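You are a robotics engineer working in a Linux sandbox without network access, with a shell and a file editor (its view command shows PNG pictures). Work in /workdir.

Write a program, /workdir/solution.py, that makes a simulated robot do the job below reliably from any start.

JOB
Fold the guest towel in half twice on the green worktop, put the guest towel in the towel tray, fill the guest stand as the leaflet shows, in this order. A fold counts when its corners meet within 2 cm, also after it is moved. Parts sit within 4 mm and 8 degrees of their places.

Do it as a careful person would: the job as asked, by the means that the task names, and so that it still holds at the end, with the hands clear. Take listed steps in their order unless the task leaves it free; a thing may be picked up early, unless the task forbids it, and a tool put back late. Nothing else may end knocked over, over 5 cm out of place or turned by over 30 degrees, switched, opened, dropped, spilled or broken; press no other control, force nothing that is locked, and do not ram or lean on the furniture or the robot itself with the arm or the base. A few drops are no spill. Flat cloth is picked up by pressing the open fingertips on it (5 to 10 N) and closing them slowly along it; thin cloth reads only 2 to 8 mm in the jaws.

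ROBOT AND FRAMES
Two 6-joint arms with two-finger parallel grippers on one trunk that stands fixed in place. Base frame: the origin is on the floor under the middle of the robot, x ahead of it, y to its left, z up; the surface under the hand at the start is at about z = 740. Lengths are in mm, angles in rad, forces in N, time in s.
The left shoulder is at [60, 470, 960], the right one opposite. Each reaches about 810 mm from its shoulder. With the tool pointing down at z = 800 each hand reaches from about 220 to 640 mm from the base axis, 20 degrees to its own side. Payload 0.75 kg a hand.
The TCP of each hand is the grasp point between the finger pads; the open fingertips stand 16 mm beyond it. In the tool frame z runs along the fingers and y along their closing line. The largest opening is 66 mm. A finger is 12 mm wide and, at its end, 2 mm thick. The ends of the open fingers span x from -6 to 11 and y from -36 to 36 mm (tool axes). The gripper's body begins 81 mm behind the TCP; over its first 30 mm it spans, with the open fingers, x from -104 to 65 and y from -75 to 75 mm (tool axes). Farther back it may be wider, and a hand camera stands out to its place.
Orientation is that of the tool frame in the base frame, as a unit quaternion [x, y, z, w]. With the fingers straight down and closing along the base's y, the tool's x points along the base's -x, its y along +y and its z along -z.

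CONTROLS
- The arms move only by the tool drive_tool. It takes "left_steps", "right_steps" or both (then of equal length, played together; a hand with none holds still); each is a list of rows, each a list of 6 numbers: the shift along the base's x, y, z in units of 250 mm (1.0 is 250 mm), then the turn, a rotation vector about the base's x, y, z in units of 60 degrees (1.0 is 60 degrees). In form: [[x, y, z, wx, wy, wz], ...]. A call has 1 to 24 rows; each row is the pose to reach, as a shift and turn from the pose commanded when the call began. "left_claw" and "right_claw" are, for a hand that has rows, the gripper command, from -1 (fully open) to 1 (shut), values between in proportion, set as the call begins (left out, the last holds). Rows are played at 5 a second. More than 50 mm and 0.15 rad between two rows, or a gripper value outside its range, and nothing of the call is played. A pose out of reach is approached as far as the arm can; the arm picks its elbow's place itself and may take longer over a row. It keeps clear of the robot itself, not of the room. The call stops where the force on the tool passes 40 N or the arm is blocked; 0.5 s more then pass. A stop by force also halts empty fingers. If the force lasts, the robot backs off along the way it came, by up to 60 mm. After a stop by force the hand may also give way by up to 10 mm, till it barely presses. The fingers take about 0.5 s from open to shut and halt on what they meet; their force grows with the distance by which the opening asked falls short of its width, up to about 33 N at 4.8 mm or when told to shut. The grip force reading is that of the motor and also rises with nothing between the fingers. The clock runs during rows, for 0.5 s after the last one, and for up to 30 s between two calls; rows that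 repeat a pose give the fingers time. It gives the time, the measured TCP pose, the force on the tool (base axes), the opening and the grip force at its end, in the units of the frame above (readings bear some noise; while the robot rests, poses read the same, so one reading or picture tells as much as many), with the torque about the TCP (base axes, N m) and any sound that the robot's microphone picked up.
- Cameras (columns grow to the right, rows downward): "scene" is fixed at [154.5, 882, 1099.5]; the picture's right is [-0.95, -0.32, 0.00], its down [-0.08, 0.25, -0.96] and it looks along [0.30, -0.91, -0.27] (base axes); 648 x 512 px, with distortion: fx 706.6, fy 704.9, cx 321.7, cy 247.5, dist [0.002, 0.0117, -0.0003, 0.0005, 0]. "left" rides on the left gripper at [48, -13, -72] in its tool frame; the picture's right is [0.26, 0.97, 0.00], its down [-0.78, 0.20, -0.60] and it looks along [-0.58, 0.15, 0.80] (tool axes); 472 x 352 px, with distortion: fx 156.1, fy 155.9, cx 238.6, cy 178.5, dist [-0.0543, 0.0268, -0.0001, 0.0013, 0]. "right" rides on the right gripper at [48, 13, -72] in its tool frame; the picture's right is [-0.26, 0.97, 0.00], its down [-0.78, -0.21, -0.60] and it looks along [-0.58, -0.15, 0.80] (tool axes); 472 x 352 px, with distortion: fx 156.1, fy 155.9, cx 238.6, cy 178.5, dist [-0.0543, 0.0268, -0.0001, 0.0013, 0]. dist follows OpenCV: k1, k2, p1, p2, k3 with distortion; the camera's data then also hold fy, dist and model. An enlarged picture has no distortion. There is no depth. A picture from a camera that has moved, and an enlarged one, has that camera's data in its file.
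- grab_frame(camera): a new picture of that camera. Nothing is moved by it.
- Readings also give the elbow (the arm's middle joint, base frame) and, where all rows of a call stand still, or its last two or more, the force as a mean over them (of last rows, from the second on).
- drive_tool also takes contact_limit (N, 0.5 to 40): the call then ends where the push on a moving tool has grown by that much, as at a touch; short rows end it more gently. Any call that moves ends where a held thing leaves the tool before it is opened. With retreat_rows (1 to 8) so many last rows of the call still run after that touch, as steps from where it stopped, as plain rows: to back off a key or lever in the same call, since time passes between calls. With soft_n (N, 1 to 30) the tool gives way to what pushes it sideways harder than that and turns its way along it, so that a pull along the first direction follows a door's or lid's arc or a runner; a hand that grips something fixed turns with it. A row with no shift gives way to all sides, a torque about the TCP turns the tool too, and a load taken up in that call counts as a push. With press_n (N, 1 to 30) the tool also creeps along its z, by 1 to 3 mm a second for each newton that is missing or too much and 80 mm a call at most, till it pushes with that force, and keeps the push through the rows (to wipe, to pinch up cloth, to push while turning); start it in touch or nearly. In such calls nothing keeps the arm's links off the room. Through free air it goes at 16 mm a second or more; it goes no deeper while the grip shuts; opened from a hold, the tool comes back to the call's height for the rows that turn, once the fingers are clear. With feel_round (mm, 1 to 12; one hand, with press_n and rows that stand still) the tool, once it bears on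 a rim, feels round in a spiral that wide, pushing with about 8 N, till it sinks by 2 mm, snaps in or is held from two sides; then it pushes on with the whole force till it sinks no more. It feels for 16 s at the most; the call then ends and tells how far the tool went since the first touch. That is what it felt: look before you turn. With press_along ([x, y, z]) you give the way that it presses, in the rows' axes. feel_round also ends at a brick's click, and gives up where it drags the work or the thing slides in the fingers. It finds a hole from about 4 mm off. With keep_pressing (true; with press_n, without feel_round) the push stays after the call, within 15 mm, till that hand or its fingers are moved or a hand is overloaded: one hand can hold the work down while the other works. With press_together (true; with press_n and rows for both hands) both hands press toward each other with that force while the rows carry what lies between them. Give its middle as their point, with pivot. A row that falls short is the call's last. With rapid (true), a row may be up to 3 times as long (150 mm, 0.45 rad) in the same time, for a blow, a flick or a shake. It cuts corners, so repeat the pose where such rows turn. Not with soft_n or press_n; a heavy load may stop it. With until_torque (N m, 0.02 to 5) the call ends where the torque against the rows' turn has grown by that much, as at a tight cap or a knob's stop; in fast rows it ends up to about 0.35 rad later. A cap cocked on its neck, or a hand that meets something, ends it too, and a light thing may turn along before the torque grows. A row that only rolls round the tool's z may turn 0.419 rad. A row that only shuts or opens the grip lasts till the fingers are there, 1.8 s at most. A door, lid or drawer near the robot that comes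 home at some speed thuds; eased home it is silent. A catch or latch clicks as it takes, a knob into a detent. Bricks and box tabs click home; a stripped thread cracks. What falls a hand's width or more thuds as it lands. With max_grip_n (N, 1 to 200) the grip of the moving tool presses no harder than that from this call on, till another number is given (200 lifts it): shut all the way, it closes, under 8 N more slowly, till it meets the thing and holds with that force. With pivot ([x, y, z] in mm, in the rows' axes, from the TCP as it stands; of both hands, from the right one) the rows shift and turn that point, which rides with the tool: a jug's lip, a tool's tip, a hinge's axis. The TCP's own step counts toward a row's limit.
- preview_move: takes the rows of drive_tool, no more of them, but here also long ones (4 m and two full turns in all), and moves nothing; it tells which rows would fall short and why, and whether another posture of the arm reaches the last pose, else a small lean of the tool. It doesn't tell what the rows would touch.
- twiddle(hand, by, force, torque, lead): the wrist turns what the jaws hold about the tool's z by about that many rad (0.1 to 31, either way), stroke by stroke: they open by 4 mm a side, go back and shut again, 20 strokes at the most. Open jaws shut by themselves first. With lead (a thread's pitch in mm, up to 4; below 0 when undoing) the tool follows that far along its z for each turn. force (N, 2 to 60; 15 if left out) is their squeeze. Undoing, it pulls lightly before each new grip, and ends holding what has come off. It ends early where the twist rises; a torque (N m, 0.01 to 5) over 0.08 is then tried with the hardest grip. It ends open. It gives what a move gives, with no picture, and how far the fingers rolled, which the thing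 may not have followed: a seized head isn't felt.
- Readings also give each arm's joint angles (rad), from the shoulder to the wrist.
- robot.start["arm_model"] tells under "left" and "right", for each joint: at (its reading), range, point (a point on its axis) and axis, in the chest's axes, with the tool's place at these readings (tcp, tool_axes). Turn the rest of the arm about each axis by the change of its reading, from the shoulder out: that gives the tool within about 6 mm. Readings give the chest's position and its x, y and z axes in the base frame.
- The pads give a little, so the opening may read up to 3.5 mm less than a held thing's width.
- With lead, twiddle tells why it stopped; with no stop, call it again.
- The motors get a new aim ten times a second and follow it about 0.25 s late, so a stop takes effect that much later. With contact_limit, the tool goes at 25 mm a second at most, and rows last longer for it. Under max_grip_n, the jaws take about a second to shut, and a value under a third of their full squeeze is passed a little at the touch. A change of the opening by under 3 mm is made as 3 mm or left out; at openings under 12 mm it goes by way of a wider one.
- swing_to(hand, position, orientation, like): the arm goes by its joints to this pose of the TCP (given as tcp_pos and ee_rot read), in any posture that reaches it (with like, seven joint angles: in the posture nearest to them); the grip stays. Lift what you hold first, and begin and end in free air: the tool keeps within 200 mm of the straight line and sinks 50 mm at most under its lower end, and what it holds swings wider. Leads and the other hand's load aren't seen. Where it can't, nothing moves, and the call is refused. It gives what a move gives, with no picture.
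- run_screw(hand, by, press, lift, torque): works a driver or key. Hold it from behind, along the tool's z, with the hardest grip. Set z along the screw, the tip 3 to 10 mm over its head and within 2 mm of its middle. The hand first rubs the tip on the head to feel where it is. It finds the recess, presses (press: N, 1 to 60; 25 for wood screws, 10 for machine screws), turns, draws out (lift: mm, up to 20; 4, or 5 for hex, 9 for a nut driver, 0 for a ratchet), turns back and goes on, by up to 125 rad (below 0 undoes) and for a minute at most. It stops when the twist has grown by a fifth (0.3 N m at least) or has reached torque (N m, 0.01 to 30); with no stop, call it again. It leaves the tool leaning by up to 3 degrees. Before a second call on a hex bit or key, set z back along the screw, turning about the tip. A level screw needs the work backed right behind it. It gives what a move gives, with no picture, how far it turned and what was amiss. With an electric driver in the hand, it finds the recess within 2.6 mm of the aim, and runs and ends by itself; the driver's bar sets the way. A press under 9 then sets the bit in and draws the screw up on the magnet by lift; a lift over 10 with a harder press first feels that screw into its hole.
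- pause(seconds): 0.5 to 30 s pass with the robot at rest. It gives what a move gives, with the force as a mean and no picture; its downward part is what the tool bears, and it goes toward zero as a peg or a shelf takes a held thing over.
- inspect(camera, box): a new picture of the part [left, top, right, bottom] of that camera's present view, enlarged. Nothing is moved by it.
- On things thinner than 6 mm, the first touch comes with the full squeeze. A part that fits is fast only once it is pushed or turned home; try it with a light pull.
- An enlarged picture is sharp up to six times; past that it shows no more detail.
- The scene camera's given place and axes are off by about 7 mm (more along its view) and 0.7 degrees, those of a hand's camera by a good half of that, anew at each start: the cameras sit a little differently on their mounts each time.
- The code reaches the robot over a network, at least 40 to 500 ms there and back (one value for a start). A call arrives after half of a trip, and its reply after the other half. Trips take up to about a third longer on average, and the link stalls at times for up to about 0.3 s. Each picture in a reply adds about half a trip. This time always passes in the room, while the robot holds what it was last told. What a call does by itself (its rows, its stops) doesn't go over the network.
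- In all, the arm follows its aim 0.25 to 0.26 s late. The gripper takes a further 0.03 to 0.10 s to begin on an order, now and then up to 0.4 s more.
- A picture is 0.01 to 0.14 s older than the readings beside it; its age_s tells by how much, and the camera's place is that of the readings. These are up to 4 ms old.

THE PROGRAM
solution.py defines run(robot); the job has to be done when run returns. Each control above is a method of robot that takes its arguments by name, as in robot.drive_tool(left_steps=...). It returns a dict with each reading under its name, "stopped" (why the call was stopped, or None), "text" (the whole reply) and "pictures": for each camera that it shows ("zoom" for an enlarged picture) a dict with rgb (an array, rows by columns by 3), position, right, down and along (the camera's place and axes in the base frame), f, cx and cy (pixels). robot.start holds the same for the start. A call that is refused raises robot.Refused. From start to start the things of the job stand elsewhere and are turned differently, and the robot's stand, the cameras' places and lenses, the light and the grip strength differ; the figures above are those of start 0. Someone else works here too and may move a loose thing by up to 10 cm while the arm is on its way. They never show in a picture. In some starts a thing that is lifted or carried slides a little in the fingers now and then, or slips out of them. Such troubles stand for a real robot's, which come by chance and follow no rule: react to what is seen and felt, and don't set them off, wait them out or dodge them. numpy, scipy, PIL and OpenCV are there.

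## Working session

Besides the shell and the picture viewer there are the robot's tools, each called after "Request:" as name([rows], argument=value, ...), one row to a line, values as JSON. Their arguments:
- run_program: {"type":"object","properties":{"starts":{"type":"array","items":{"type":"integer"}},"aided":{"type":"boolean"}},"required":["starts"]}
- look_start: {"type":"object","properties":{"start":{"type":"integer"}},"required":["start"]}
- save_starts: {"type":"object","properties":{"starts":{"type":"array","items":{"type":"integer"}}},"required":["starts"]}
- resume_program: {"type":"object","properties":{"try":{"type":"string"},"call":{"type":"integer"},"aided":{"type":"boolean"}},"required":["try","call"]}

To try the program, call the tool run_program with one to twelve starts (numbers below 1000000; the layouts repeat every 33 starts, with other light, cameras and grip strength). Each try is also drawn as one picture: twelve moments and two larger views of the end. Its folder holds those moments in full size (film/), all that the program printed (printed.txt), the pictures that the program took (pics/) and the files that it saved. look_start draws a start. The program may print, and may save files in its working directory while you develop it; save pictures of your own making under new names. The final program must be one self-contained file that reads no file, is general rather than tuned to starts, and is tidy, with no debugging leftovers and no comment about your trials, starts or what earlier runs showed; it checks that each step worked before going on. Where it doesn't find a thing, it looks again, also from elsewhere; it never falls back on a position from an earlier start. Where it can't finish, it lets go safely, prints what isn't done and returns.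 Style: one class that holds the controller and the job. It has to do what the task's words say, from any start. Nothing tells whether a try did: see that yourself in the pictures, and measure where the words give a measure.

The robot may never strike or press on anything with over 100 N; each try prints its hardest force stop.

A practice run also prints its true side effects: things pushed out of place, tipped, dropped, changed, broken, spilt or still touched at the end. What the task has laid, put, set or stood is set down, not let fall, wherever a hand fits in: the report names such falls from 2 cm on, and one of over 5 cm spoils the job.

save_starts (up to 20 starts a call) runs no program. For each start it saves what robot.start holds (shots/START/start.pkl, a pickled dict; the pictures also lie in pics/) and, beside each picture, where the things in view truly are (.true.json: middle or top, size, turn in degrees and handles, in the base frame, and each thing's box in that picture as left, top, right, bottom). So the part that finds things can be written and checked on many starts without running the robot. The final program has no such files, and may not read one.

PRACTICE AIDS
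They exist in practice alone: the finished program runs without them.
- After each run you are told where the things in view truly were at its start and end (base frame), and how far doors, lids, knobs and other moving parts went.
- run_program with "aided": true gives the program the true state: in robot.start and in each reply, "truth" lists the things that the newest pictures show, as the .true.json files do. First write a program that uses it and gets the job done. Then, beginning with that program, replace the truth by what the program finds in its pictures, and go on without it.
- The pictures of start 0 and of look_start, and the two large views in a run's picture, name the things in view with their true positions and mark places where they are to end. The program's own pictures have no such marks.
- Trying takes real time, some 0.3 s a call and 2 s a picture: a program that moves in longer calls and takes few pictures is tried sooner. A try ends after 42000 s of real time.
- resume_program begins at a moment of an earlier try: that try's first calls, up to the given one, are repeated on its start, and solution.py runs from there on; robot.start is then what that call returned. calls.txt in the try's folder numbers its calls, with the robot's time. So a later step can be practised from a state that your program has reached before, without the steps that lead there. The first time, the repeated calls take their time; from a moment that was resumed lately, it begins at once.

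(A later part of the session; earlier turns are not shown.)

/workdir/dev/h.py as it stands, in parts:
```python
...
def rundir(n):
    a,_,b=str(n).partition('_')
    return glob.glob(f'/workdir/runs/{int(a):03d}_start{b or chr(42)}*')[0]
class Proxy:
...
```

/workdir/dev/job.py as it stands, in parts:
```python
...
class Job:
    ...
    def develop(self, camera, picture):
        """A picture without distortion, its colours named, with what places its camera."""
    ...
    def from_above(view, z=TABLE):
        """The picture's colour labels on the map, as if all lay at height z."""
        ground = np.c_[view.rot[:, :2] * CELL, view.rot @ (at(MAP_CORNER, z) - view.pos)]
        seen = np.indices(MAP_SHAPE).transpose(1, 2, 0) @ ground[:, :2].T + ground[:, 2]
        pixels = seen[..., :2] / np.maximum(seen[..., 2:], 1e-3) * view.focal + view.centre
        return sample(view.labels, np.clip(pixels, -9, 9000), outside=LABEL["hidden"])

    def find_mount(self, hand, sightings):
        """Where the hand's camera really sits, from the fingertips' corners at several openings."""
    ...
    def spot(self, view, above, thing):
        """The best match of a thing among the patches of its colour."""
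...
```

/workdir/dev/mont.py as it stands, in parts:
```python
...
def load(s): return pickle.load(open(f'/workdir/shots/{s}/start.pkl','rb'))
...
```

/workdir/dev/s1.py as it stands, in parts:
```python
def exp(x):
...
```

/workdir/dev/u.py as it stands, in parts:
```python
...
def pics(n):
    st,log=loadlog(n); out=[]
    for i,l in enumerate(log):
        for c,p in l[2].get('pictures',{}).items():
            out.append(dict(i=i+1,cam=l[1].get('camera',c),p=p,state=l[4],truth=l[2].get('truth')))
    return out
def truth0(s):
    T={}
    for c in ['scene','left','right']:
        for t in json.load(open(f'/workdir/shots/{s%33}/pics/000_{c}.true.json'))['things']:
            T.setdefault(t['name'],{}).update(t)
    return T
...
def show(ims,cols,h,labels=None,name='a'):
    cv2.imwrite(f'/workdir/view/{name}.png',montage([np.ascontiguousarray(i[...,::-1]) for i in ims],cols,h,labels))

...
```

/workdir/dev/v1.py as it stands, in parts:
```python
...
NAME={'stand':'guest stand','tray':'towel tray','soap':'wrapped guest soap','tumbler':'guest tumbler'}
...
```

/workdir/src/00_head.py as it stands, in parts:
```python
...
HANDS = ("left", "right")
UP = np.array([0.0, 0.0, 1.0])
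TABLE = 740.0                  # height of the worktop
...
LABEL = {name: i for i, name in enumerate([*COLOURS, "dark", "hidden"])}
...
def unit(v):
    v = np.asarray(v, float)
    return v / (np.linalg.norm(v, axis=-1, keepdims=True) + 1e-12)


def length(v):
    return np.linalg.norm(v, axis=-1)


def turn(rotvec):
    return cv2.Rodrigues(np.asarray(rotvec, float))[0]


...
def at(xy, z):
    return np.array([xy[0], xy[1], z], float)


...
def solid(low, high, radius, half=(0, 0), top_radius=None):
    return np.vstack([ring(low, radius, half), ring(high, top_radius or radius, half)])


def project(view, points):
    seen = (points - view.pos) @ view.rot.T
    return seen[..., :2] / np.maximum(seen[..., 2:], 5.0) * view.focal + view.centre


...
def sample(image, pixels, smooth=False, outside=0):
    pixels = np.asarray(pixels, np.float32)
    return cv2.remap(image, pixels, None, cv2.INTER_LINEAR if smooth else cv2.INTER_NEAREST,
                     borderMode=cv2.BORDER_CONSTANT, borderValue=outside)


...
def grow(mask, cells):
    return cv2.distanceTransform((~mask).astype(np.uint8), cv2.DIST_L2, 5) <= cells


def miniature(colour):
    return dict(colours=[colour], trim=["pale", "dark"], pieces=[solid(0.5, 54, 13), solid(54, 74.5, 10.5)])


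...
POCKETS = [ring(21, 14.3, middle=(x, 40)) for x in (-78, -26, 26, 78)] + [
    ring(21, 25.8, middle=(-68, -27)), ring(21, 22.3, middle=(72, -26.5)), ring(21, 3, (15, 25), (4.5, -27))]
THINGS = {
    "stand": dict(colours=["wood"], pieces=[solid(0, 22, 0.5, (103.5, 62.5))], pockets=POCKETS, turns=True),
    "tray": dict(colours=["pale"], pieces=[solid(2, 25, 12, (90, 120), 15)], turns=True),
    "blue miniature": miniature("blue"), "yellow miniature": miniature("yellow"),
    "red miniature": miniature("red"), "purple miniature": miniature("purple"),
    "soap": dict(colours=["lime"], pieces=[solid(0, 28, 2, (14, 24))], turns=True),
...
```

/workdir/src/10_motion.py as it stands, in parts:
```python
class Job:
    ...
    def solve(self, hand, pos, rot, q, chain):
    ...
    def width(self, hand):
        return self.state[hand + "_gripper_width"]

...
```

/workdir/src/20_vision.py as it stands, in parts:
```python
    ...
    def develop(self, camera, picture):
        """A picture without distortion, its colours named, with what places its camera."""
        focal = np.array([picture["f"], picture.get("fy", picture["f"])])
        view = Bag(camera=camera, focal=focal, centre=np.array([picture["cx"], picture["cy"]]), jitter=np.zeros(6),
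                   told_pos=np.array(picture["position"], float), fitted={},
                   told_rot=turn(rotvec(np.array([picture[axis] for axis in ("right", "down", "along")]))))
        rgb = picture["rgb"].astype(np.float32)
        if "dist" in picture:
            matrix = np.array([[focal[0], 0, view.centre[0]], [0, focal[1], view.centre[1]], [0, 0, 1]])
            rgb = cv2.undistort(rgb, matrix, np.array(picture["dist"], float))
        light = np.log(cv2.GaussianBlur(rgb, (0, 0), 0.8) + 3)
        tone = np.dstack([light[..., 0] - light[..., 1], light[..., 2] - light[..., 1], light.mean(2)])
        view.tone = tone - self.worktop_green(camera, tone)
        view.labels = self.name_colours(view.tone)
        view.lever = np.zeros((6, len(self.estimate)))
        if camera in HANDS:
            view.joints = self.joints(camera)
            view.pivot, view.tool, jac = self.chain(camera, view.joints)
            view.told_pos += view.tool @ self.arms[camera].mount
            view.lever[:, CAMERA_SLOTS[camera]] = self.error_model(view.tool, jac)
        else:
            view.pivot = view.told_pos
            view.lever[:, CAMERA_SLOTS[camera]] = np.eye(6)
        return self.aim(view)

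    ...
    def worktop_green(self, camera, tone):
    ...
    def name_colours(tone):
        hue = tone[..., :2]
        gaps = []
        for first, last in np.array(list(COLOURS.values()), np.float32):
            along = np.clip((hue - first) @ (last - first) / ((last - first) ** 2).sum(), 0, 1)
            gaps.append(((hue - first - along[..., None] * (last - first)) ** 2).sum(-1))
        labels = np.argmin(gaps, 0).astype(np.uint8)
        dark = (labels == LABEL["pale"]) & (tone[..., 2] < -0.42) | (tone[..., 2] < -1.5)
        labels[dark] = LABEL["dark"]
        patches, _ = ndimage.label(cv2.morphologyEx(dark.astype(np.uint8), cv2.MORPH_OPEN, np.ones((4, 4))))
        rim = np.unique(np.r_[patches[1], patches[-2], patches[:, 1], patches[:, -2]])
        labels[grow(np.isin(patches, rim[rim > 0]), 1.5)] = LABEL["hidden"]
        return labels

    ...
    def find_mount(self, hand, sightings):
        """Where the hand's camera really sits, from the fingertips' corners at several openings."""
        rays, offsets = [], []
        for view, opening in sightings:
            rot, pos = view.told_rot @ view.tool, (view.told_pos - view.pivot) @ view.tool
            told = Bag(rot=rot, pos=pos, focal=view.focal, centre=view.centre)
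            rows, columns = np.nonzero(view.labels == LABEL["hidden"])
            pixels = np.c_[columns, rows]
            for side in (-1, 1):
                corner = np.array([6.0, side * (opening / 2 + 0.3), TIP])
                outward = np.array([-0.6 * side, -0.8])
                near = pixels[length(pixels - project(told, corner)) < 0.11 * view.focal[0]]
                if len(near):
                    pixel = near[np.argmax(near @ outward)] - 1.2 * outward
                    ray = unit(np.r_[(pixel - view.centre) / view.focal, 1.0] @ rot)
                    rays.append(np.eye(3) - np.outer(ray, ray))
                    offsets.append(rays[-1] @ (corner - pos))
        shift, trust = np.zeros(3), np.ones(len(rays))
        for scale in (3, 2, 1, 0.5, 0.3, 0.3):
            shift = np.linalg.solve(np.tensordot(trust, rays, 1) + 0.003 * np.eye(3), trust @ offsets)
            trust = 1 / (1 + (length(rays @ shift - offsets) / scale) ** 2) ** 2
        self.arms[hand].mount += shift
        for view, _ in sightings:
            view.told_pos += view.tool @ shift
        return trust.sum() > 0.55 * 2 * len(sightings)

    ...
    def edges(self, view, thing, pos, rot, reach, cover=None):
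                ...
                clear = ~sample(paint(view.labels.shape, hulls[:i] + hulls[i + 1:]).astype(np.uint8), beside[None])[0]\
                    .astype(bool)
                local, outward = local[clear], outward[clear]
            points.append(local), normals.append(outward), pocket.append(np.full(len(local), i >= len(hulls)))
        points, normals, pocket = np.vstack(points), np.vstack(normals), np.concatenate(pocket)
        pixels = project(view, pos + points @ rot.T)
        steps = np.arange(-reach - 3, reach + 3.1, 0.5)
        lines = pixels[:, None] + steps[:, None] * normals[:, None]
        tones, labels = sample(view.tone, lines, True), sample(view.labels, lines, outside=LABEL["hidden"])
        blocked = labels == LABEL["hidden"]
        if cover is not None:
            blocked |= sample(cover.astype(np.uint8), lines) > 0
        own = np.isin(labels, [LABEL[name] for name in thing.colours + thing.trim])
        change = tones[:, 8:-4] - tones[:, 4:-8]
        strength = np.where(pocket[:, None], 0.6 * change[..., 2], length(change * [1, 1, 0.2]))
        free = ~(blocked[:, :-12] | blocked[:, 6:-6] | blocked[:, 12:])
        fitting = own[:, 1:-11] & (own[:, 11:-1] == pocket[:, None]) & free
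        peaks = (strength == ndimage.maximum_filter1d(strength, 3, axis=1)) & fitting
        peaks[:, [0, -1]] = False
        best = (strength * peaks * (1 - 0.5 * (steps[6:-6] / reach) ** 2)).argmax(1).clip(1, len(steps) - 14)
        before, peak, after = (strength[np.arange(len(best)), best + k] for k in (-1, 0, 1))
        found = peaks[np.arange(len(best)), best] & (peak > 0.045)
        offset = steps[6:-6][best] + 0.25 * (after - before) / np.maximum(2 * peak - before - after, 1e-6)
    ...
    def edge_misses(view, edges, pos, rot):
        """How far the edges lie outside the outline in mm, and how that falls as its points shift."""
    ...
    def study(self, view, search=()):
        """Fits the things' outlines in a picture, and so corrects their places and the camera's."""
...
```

View /workdir/view/a.png

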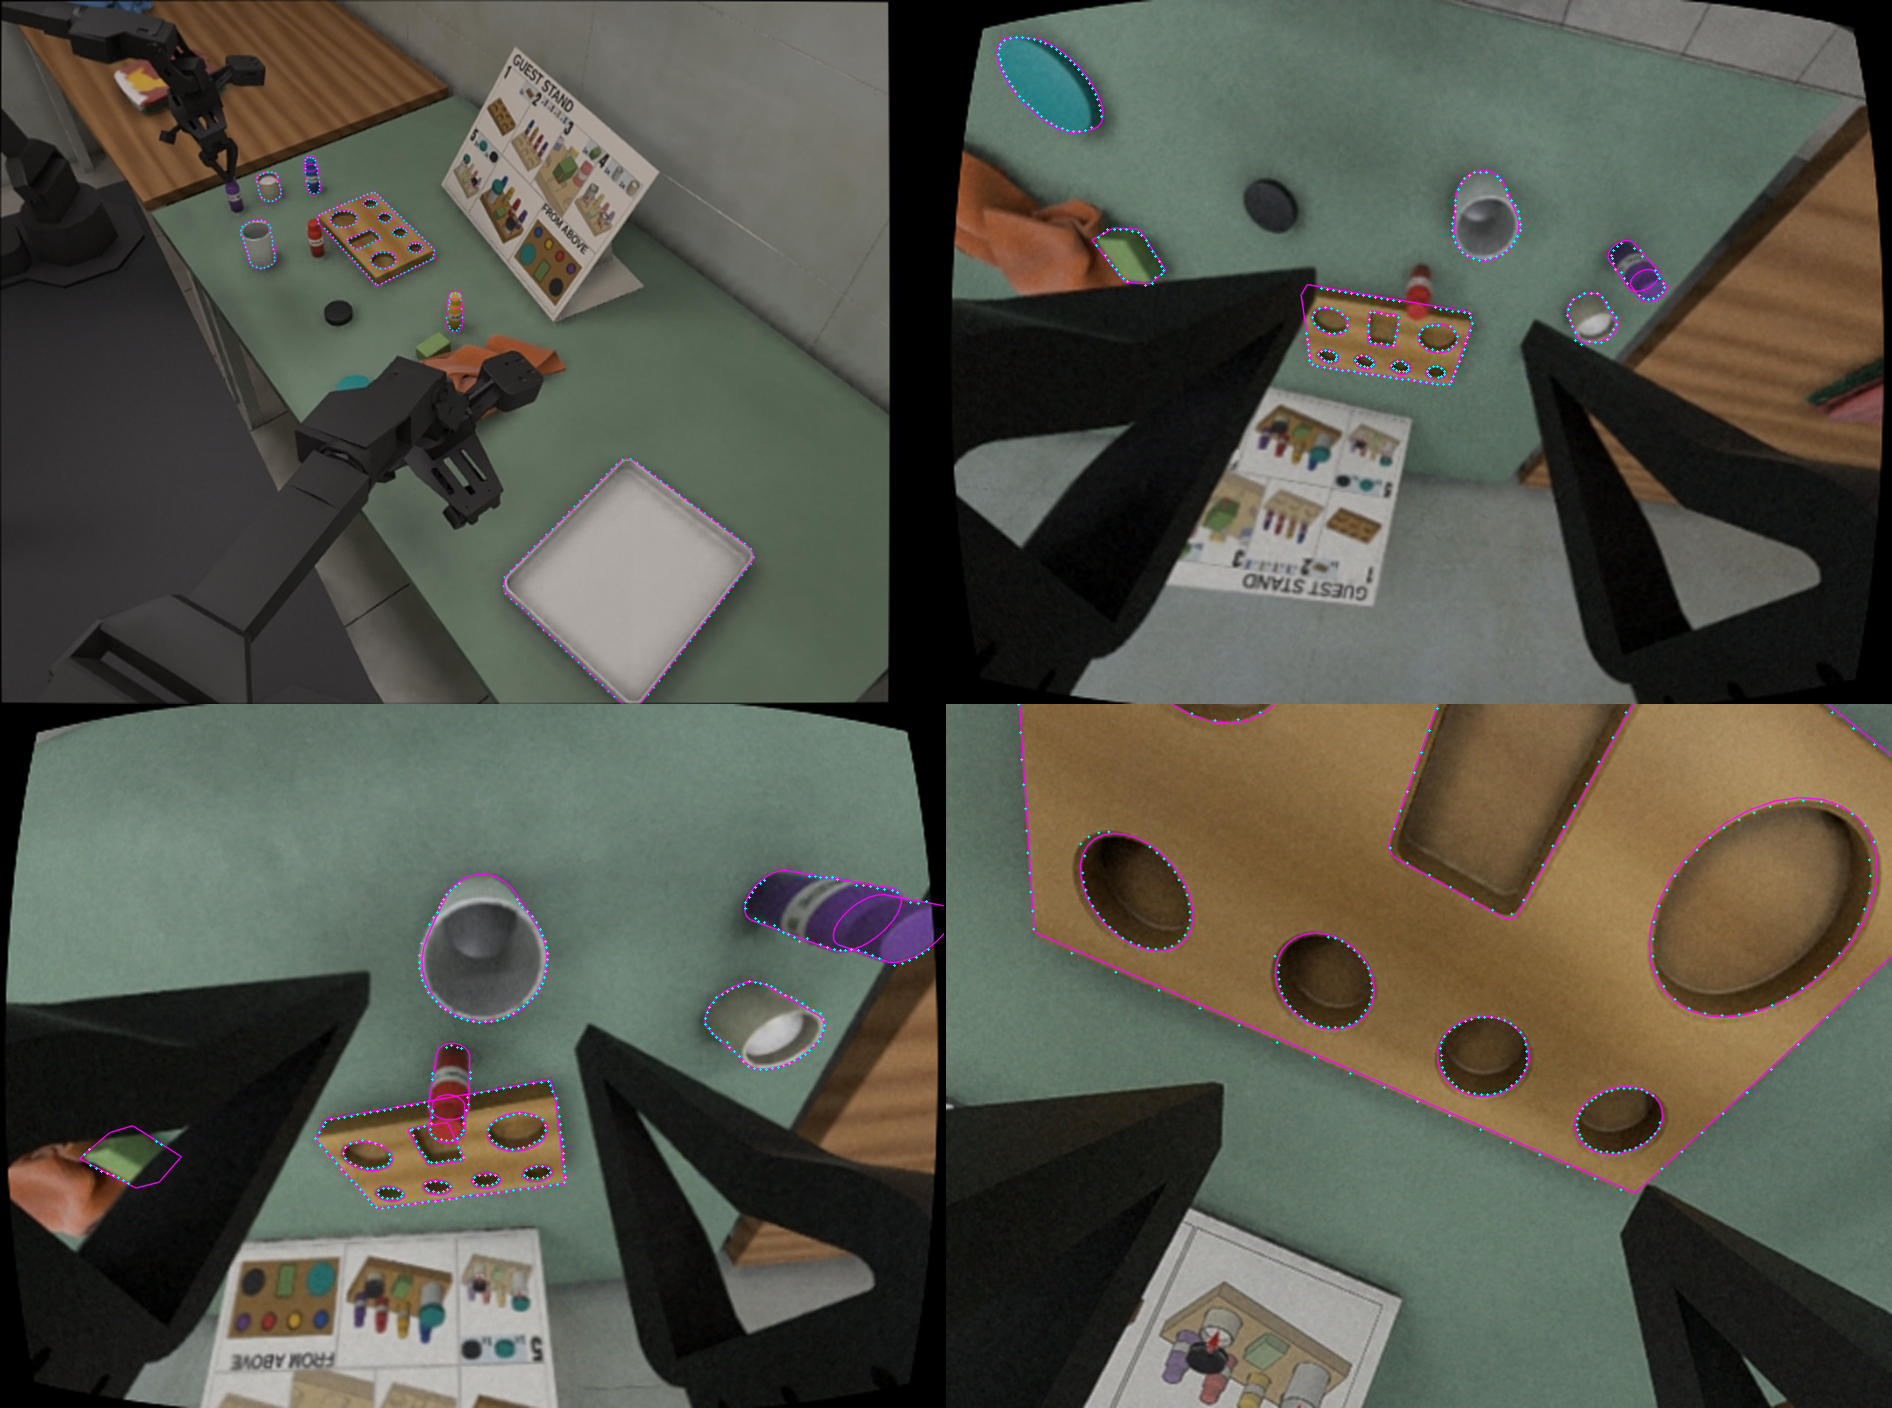

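```bash
cd /workdir/dev && cat > v2.py <<'E'
from v1 import *
PAL=np.array([[90,140,100],[220,220,220],[140,230,40],[0,200,200],[30,60,255],[170,40,220],[230,0,0],[255,130,0],[150,110,50],[255,240,0],[70,70,70],[0,0,0]],np.uint8)
if __name__=='__main__':
  run=sys.argv[1]; x=H.Proxy(None,run); j=Job(x); P=pics(run); ims=[]
  for c in('scene','left','right'): j.develop(c,x.start['pictures'][c])
  for q in P:
    if str(q['i']) not in sys.argv[2:]: continue
    j.state=q['state']; v=j.develop(q['cam'],q['p']); A=j.from_above(v)
    print(q['i'],{n[:9]:round(float(j.spot(v,A,t)[0]),2) for n,t in j.things.items()})
    ims.append(PAL[v.labels])
  P=pics('6_13'); ims+=[q['p']['rgb'] for q in P if q['i'] in(4,5,6,7,8,9)]
  show(ims,4,380)
E
python3 v2.py 8_13 2 4 6 9 12 27
```

```text
2 {'stand': 0.85, 'tray': 0.39, 'blue mini': -1.0, 'yellow mi': -1.0, 'red minia': 0.62, 'purple mi': 0.86, 'soap': 0.72, 'tumbler': 0.89, 'cotton po': 0.89, 'tumbler c': 0.86, 'pot lid': 0.55}
4 {'stand': 0.92, 'tray': 0.96, 'blue mini': 0.85, 'yellow mi': 0.74, 'red minia': 0.67, 'purple mi': 0.65, 'soap': 0.52, 'tumbler': 0.82, 'cotton po': 0.86, 'tumbler c': 0.38, 'pot lid': 0.51}
6 {'stand': 0.88, 'tray': 0.35, 'blue mini': -1.0, 'yellow mi': -1.0, 'red minia': 0.69, 'purple mi': -1.0, 'soap': -1.0, 'tumbler': 0.49, 'cotton po': 0.51, 'tumbler c': -1.0, 'pot lid': 0.31}
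9 {'stand': 0.68, 'tray': 0.31, 'blue mini': -1.0, 'yellow mi': -1.0, 'red minia': 0.69, 'purple mi': -1.0, 'soap': -1.0, 'tumbler': 0.54, 'cotton po': 0.52, 'tumbler c': -1.0, 'pot lid': -1.0}
12 {'stand': 0.38, 'tray': -1.0, 'blue mini': -1.0, 'yellow mi': -1.0, 'red minia': 0.67, 'purple mi': -1.0, 'soap': -1.0, 'tumbler': 0.54, 'cotton po': 0.6, 'tumbler c': -1.0, 'pot lid': -1.0}
27 {'stand': 0.88, 'tray': 0.37, 'blue mini': -1.0, 'yellow mi': -1.0, 'red minia': 0.67, 'purple mi': 0.79, 'soap': 0.47, 'tumbler': 0.95, 'cotton po': 0.91, 'tumbler c': 0.35, 'pot lid': 0.58}
```

View /workdir/view/a.png

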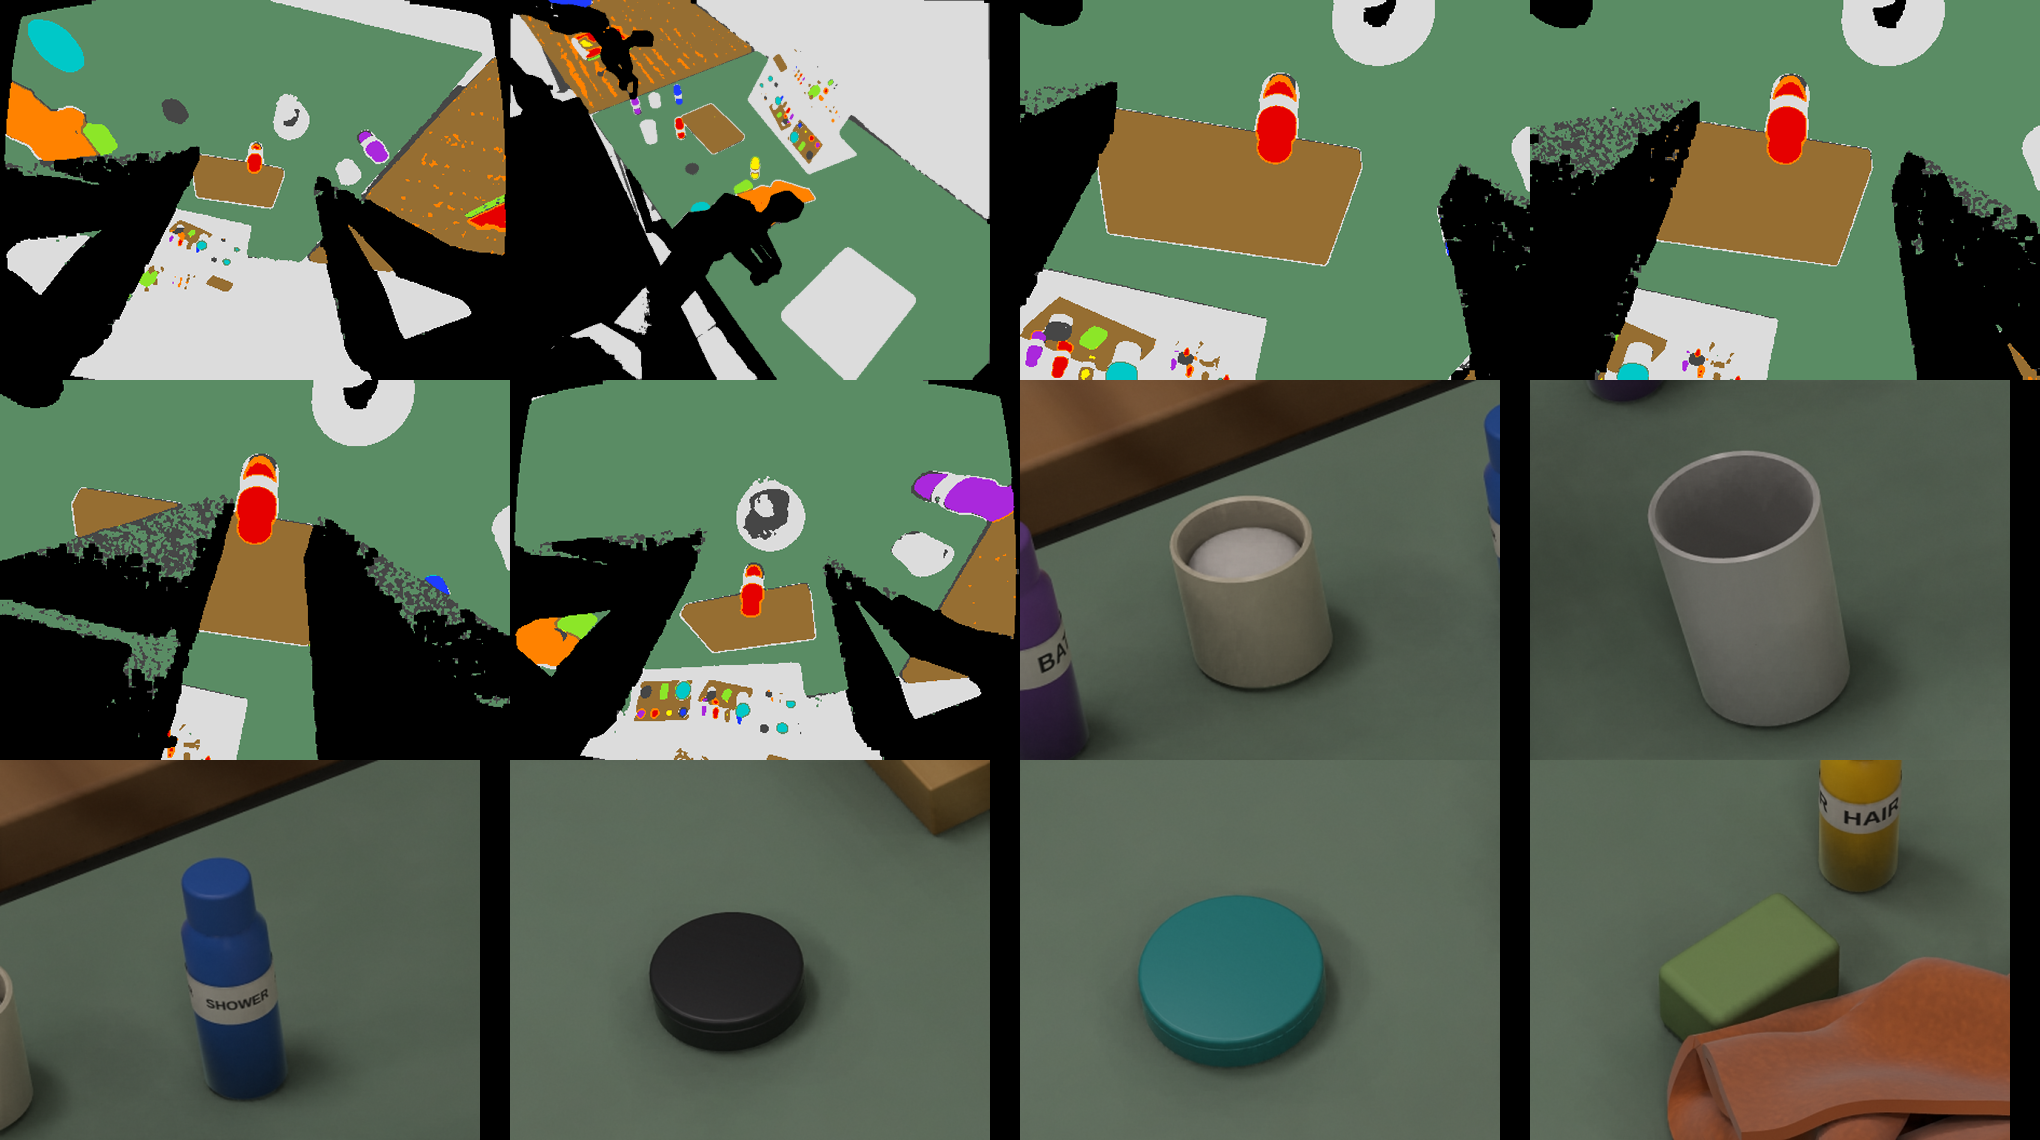

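```bash
cd /workdir && python3 - <<'E'
s=open('src/20_vision.py').read()
s=s.replace('''        view.tone = tone - self.worktop_green(camera, tone)
        view.labels = self.name_colours(view.tone)
''','''        green = self.worktop_green(camera, tone)
        view.tone = tone - green
        view.labels = self.name_colours(view.tone)
        red, mid, blue = np.exp(light - np.r_[green[0], 0, green[1]] - green[2]).astype(np.float32).transpose(2, 0, 1)
        view.mix = np.dstack([red - mid, blue - mid, (red + mid + blue) / 3])
''')
s=s.replace('''        dark = (labels == LABEL["pale"]) & (tone[..., 2] < -0.42) | (tone[..., 2] < -1.5)
''','''        limit = np.select([labels == LABEL["pale"], labels == LABEL["green"]], [-0.42, -0.95], -1.5)
        dark = tone[..., 2] < limit
''')
s=s.replace('''np.nonzero(view.labels == LABEL["hidden"])
''','''np.nonzero((view.labels == LABEL["hidden"]) & (view.tone[..., 2] < -0.7))
''').replace(" - 1.2 * outward"," + 0.5 * outward")
s=s.replace("tones, labels = sample(view.tone, lines, True)","mix, labels = sample(view.mix, lines, True)")
s=s.replace("change = tones[:, 8:-4] - tones[:, 4:-8]","change = (mix[:, 8:-4] - mix[:, 4:-8]) / (mix[..., 2].mean(1) + 0.05)[:, None, None]")
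s=s.replace("length(change * [1, 1, 0.2])","length(change * [1, 1, 0.35])")
open('src/20_vision.py','w').write(s)
s=open('src/00_head.py').read()
s=s.replace('''def miniature(colour):
    return dict(colours=[colour], trim=["pale", "dark"], pieces=[solid(0.5, 54, 13), solid(54, 74.5, 10.5)])''','''def miniature(colour, *blends):
    return dict(colours=[colour], trim=["pale", "dark", *blends], pieces=[solid(1, 56, 13), solid(56, 74.5, 10.5)])''')
s=s.replace('miniature("blue")','miniature("blue", "teal")').replace('miniature("yellow")','miniature("yellow", "wood")').replace('miniature("red")','miniature("red", "orange")')
open('src/00_head.py','w').write(s)
E
cd dev; python3 v1.py
```

```text
left mount [-1.74 -0.81 -3.4 ] False
right mount [ 0.06 -1.57  0.02] False
8_0 n11 off [5.4 2.3] rot -0.0 scale 1.004 res [0.8 3.1 0.5 1.6 0.1 0.4 0.7 0.9 1.8 0.3 0.1] 
   inn [109.2  34.1   7.    5.8   6.7   3.6   1.9   1.4   1.    2.7   0.9   1.1   2.    0.9   1.8   1.3   0.2   1. ]
right mount [-4.45  2.8  -2.65] False
8_2 n11 off [ 0.8 -3.9] rot -0.2 scale 1.009 res [1.3 6.9 0.7 0.8 2.4 1.6 1.7 1.9 0.8 0.4 1.1] 
   inn [22.9 16.9 37.4  2.5  9.9  2.4  9.7  0.8  5.   3.1  3.5  0.9  1.9  1.2  0.9  1.1  0.3  0. ]
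left mount [-2.8  -1.56  3.85] False
right mount [-0.55  2.43 -3.46] False
8_3 n10 off [-1.5  2. ] rot -0.1 scale 1.006 res [1.2 5.  0.2 1.6 0.7 0.5 1.1 1.3 0.7 0.2] 
   inn [38.7  5.5 28.3  1.7  5.   4.1  4.   2.   3.4  1.1  2.6  4.   3.3  2.3  1.1  0.6  2.2]
left mount [-1.86 -0.74 -4.1 ] False
right mount [-5.56  0.57  7.11] False
8_7 n10 off [ 5.  -0.5] rot 0.0 scale 1.004 res [1.  2.2 0.8 2.1 0.8 0.5 1.4 0.7 1.1 0.4] 
   inn [ 4.  13.2 16.1  5.5  4.6  2.4  4.5  2.9  2.   1.5  2.1  2.3  2.3  0.1  0.9  0.3  0. ]
left mount [-2.43  1.28  0.28] False
right mount [-5.03 -1.87 -2.67] False
8_10 n11 off [ 4.7 -1.4] rot -0.3 scale 1.005 res [0.4 3.2 1.4 0.8 0.5 1.2 0.8 1.8 1.7 1.  1.2] 
   inn [ 4.9 12.2 12.4  5.2  7.   6.8  1.4  2.   1.8  2.2  0.9  1.7  1.9  2.9  4.3  0.7  0.2  2.6]
right mount [-6.07  3.33  0.45] False
8_13 n11 off [6.1 0.6] rot -0.1 scale 1.005 res [0.4 2.8 1.8 1.  0.4 2.1 1.1 1.2 2.6 1.2 0.8] 
   inn [10.6  8.2 15.4  4.   2.8  2.7  2.2  1.5  3.1  1.7  2.9  2.5  1.4  2.6  0.9  0.2  0.4  0. ]
left mount [-3.03  3.64 -3.91] False
right mount [-9.51 -5.52  7.37] False
8_18 n11 off [2.6 1.1] rot 0.1 scale 1.006 res [0.7 3.8 1.5 2.7 0.7 1.2 1.7 1.3 0.4 1.3 0.9] 
   inn [ 3.1 12.7 21.3  2.   2.7  1.4  4.7  1.6  2.8  2.9  1.4  2.3  2.4  1.9  1.3  0.7  0. ]
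left mount [ 0.61  2.21 -4.7 ] False
8_21 n11 off [ 4.6 -0. ] rot -0.5 scale 1.006 res [0.3 3.3 0.5 1.  0.3 1.7 0.5 3.1 1.  0.9 1.2] 
   inn [ 3.8 32.1  8.6  4.2  5.4  4.1  2.8  2.1  1.9  1.1  3.   8.7  2.4  4.5  3.3  0.3  0.1  0. ]
right mount [-4.45  2.8  -2.65] False
8_26 n11 off [ 0.8 -3.9] rot -0.2 scale 1.009 res [1.3 6.9 0.7 0.8 2.4 1.6 1.7 1.9 0.8 0.4 1.1] 
   inn [22.9 16.9 37.4  2.5  9.9  2.4  9.7  0.8  5.   3.1  3.5  0.9  1.9  1.2  0.9  1.1  0.3  0. ]
left mount [-0.19  1.17  2.25] False
8_28 n11 off [1.6 2.9] rot 0.3 scale 1.004 res [0.5 3.2 2.2 0.2 0.6 1.6 0.2 1.7 0.9 0.7 0.3] 
   inn [ 8.1  2.2 13.8  5.   1.4  1.9  1.9  1.3  1.9  1.1  0.9  0.2  0.3  1.   2.9  0.5  0. ]
left mount [-2.11  0.59  1.65] False
right mount [-1.26  1.85  3.31] False
8_30 n10 off [ 3.2 -1.8] rot -0.6 scale 1.004 res [0.8 1.8 0.9 0.7 1.4 0.6 1.2 0.7 1.7 0.5] 
   inn [ 6.  18.4 27.2  2.4  5.8  2.2  6.   2.4  7.8  1.9  1.5  0.6  1.1  1.5  0.5  0.4  0.8]
left mount [ 1.59  0.26 -2.45] False
right mount [-4.01  0.07 -1.64] False
8_32 n7 off [-6.7  2.3] rot 0.1 scale 1.003 res [1.  1.4 0.4 0.6 2.1 0.5 0.3] 
   inn [4.9 5.8 2.2 0.  4.1 6.1 4.6 0.4 4.3 0.  0.  2.  0.9 0.  1.7 0.  0. ]
```

```bash
cd /workdir/dev && sed -i "s/return glob.glob(f'\/workdir\/runs\/{int(a):03d}_start{b or chr(42)}\*')\[0\]/return glob.glob(f'\/workdir\/runs\/{int(a):03d}_start{b or chr(42)}')[0]/" h.py && grep -n "glob.glob" h.py && cat > v3.py <<'E'
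from v1 import *
ims=[]
for s in [0,2,3,7,10,18]:
    run=f'8_{s}'; x=H.Proxy(None,run); j=Job(x); P=pics(run)
    for c in('scene','left','right'): j.develop(c,x.start['pictures'][c])
    for h in HANDS:
        S=[];I=[]
        for q in P:
            if q['cam']==h and 5<q['i']<14: j.state=q['state']; S.append((j.develop(h,q['p']),j.width(h))); I.append(q['p']['rgb'])
        j.find_mount(h,S); row=[]
        for (v,w),im in zip(S,I):
            told=Bag(rot=v.told_rot@v.tool,pos=(v.told_pos-v.pivot)@v.tool,focal=v.focal,centre=v.centre)
            for side in(-1,1):
                u=project(told,np.array([6,side*(w/2+.3),16.])); c=cv2.warpAffine(im,np.array([[4,0,80-4*u[0]],[0,4,80-4*u[1]]]),(160,160),flags=cv2.INTER_CUBIC)
                cv2.circle(c,(80,80),2,(255,0,255),-1); row.append(c)
        ims.append(np.hstack(row))
show(ims,2,160)
E
python3 v3.py
```

```text
13:    return glob.glob(f'/workdir/runs/{int(a):03d}_start{b or chr(42)}')[0]
```

View /workdir/view/a.png

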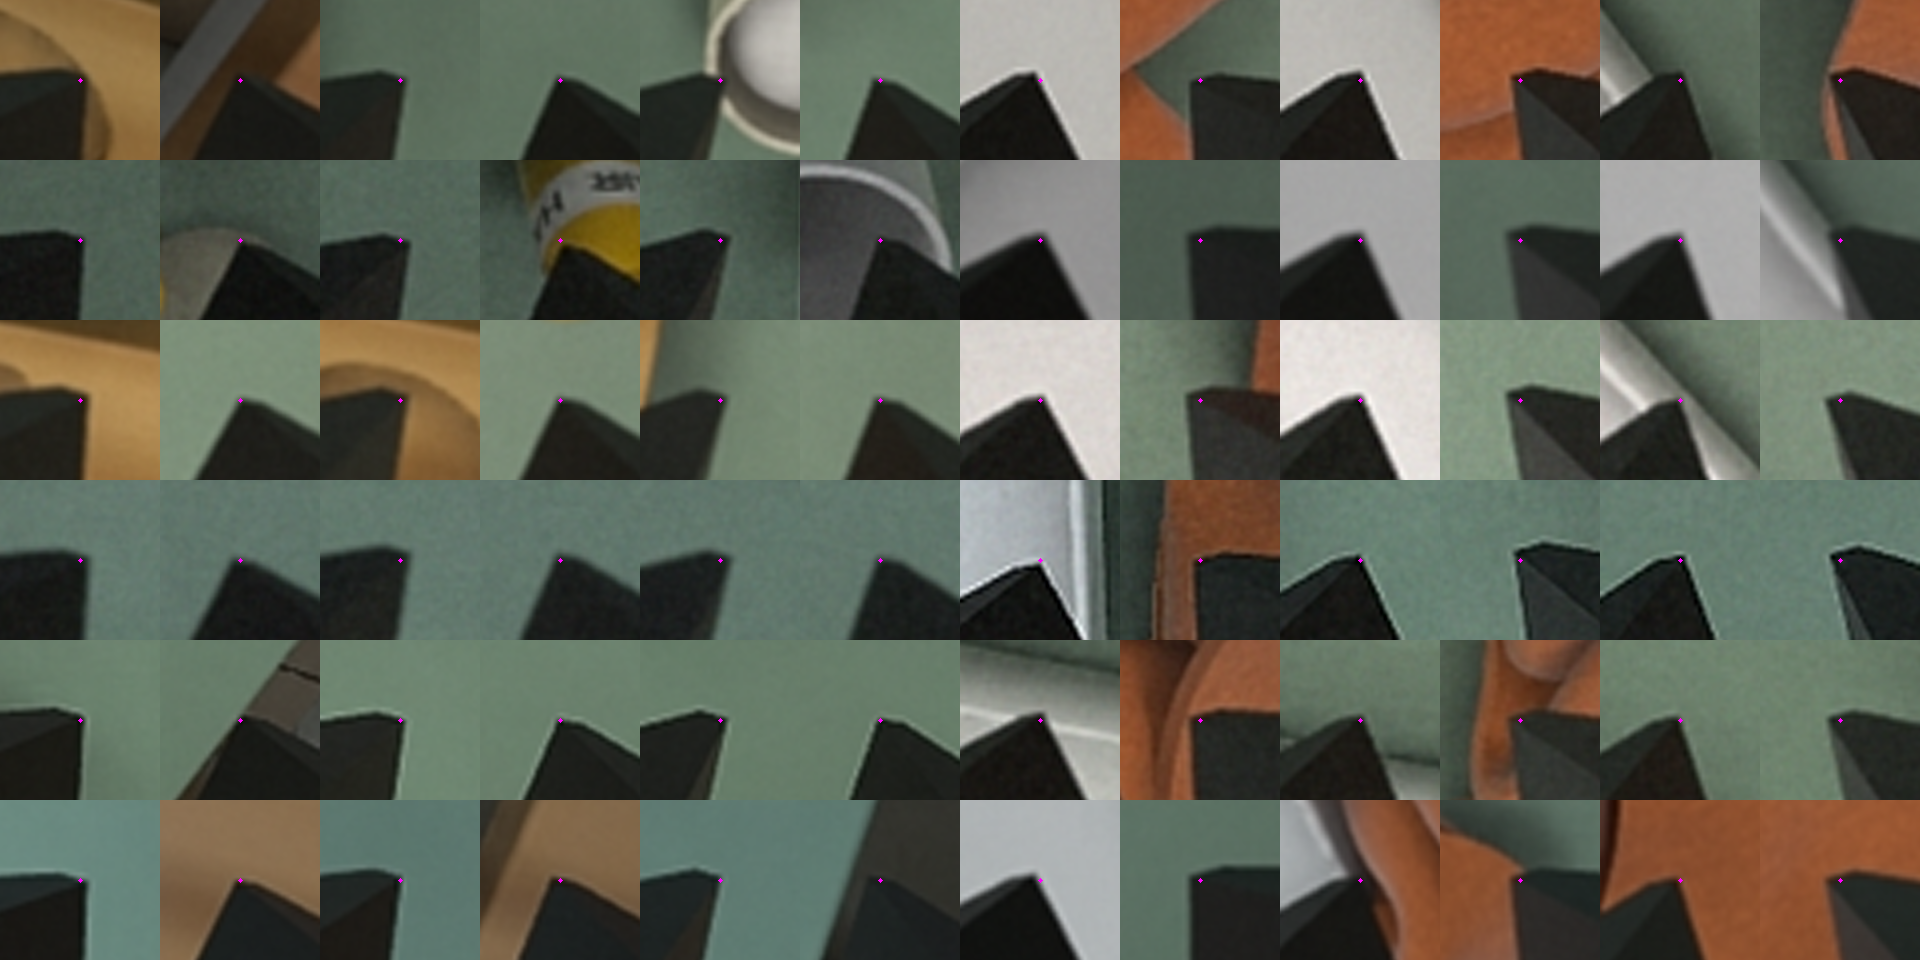

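```bash
cd /workdir && python3 - <<'E'
s=open('src/20_vision.py').read()
s=s.replace('''np.nonzero((view.labels == LABEL["hidden"]) & (view.tone[..., 2] < -0.7))''','''np.nonzero(grow(view.labels == LABEL["hidden"], 3) & (view.tone[..., 2] < -0.75))''')
s=s.replace("(3, 2, 1, 0.5, 0.3, 0.3)","(4, 2, 1, 0.7, 0.7)")
open('src/20_vision.py','w').write(s)
E
cd dev; cat > v4.py <<'E'
from v1 import *
import pickle
from multiprocessing import Pool
def work(s):
    run=f'8_{s}'; x=H.Proxy(None,run); j=Job(x); P=pics(run); T=truth0(s); out=[]
    for c in('scene','left','right'): j.develop(c,x.start['pictures'][c])
    for h in HANDS:
        S=[]
        for q in P:
            if q['cam']==h and 5<q['i']<14: j.state=q['state']; S.append((j.develop(h,q['p']),j.width(h)))
        ok=j.find_mount(h,S)
        if not ok: print(s,h,'mount bad')
    for q in P:
        for t in q['truth']: T.setdefault(t['name'],{}).update(t)
        if 5<q['i']<14: continue
        for n,t in j.things.items():
            tt=T[NAME.get(n,n)]; j.estimate[t.slots]=*tt.get('centre',tt.get('top'))[:2],np.radians(tt['yaw']) if t.turns else 0
            j.spread[t.slots]=0; j.spread[:,t.slots]=0; j.spread[t.slots,t.slots]=.3**2,.3**2,.005**2; t.known=True
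        j.state=q['state']; v=j.develop(q['cam'],q['p']); j.study(v,list(j.things))
        v2=Bag(**{k:a for k,a in vars(v).items() if k not in('tone','mix','labels','lever')})
        out.append((s,q['i'],v2,{n:(np.r_[T[NAME.get(n,n)].get('centre',T[NAME.get(n,n)].get('top'))[:2],np.radians(T[NAME.get(n,n)]['yaw']) if t.turns else 0]) for n,t in j.things.items()},q['state']))
    return out
if __name__=='__main__':
    cv2.setNumThreads(1)
    with Pool(2) as p: R=sum(p.map(work,[0,2,3,7,10,13,18,21,26,28,30,32]),[])
    pickle.dump(R,open('edges.pkl','wb'))
E
cat > v5.py <<'E'
from v1 import *
import pickle
R=pickle.load(open('edges.pkl','rb'))
# linear shape regression, camera pose free per picture
names=[];rows=[]
def feats(n,e,slopes_local):
    P=e.points; F={}
    k='mini' if 'mini' in n else n
    if n in('stand','tray','soap'):
        m=~e.pocket; top=P[:,2]/(P[:,2].max()+1e-9)
        F[k+' hx']=slopes_local[:,0]*np.sign(P[:,0])*m; F[k+' hy']=slopes_local[:,1]*np.sign(P[:,1])*m
        F[k+' top']=slopes_local[:,2]*(P[:,2]>10)*m; F[k+' bot']=slopes_local[:,2]*(P[:,2]<10)*m
        if n=='stand':
            C=np.array([p.mean(0) for p in POCKETS]); idx=length(P[:,None]-C).argmin(1); r=unit(P-C[idx])
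            for i in range(7):
                mm=e.pocket&(idx==i); F[f'p{i} u']=slopes_local[:,0]*mm; F[f'p{i} v']=slopes_local[:,1]*mm; F[f'p{i} r']=(slopes_local*r).sum(1)*mm
            F['p z']=slopes_local[:,2]*e.pocket
    else:
        hmax=THINGS[n]['pieces'][-1][-1,2]; t=P[:,2]/hmax; r=(slopes_local[:,:2]*unit(P[:,:2])).sum(1)
        if k=='mini':
            cap=length(P[:,:2])<11.5; F['mini rcap']=r*cap; F['mini r']=r*~cap; F['mini sh']=slopes_local[:,2]*~cap*(t>.5); F['mini top']=slopes_local[:,2]*cap; F['mini bot']=slopes_local[:,2]*(t<.1)
        else: F[k+' r0']=r*(1-t); F[k+' r1']=r*t; F[k+' top']=slopes_local[:,2]*t
    return F
blocks=[]
for s,i,v,T,st in R:
    A=[];B=[];M=[];W=[]
    for n,e in v.fitted.items():
        if e.fit<0.5: continue
        pos=at(T[n],TABLE); rot=turn(UP*T[n][2]); pts,mis,sl,noise=Job.edge_misses(v,e,pos,rot)
        A.append(feats(n,e,sl@rot)); B.append((n,np.c_[sl,np.cross(pts-v.pos,sl)/200],np.c_[sl[:,:2],np.cross(pts-pos,sl)[:,2]/70])); M.append(mis); W.append(1/noise)
        for k in A[-1]:
            if k not in names: names.append(k)
    if len(A)>=2 or 'stand' in v.fitted and A: blocks.append((A,B,M,W))
x=np.zeros(len(names))
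pre=[]
for A,B,M,W in blocks:
    X=np.vstack([np.stack([a.get(k,0*m) for k in names],1) for a,m in zip(A,M)]); C=np.vstack([b[1] for b in B])*10
    import scipy.linalg as sl
    C=np.c_[C,sl.block_diag(*[b[2] for b in B])*0.3]; pre.append([X,C,np.concatenate(M),np.concatenate(W),np.ones(len(X))])
for it in range(6):
    Hh=np.eye(len(names))*30; g=np.zeros(len(names))
    for b in pre:
        X,C,m,w,rw=b; ww=(w*rw)[:,None]*0.6; K=np.linalg.solve((C*ww).T@(C*ww)+np.eye(C.shape[1]),(C*ww*ww).T)
        r=m-X@x; r=r-C@(K@r); b[4]=1/(1+(r*w/1.5)**2)
        Hh+=(X*ww*ww).T@(X-C@(K@X)); g+=(X*ww*ww).T@(m-C@(K@m))
    x=np.linalg.solve(Hh,g)
print(', '.join('%s %.2f'%(k,a) for k,a in sorted(zip(names,x))))
E
python3 v4.py && python3 v5.py
```

```text
18 left mount bad
cotton pot r0 -0.51, cotton pot r1 0.32, cotton pot top -0.35, mini bot 0.44, mini r -0.33, mini rcap -0.38, mini sh -0.21, mini top -0.47, p z -0.65, p0 r -0.46, p0 u 0.14, p0 v -0.87, p1 r -0.45, p1 u 0.08, p1 v -0.89, p2 r -0.57, p2 u -0.08, p2 v -0.78, p3 r -0.61, p3 u -0.02, p3 v -0.73, p4 r -0.67, p4 u 0.18, p4 v -0.08, p5 r -0.19, p5 u -0.07, p5 v -0.54, p6 r -0.56, p6 u -0.24, p6 v -0.14, pot lid r0 -0.43, pot lid r1 -0.41, pot lid top -1.07, soap bot 0.92, soap hx -0.78, soap hy -0.69, soap top -1.42, stand bot 0.41, stand hx -0.48, stand hy -0.51, stand top -0.06, tray bot 0.65, tray hx 0.01, tray hy 0.07, tray top -0.15, tumbler cover r0 -0.90, tumbler cover r1 -0.46, tumbler cover top -0.93, tumbler r0 -1.57, tumbler r1 0.19, tumbler top -0.39
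```

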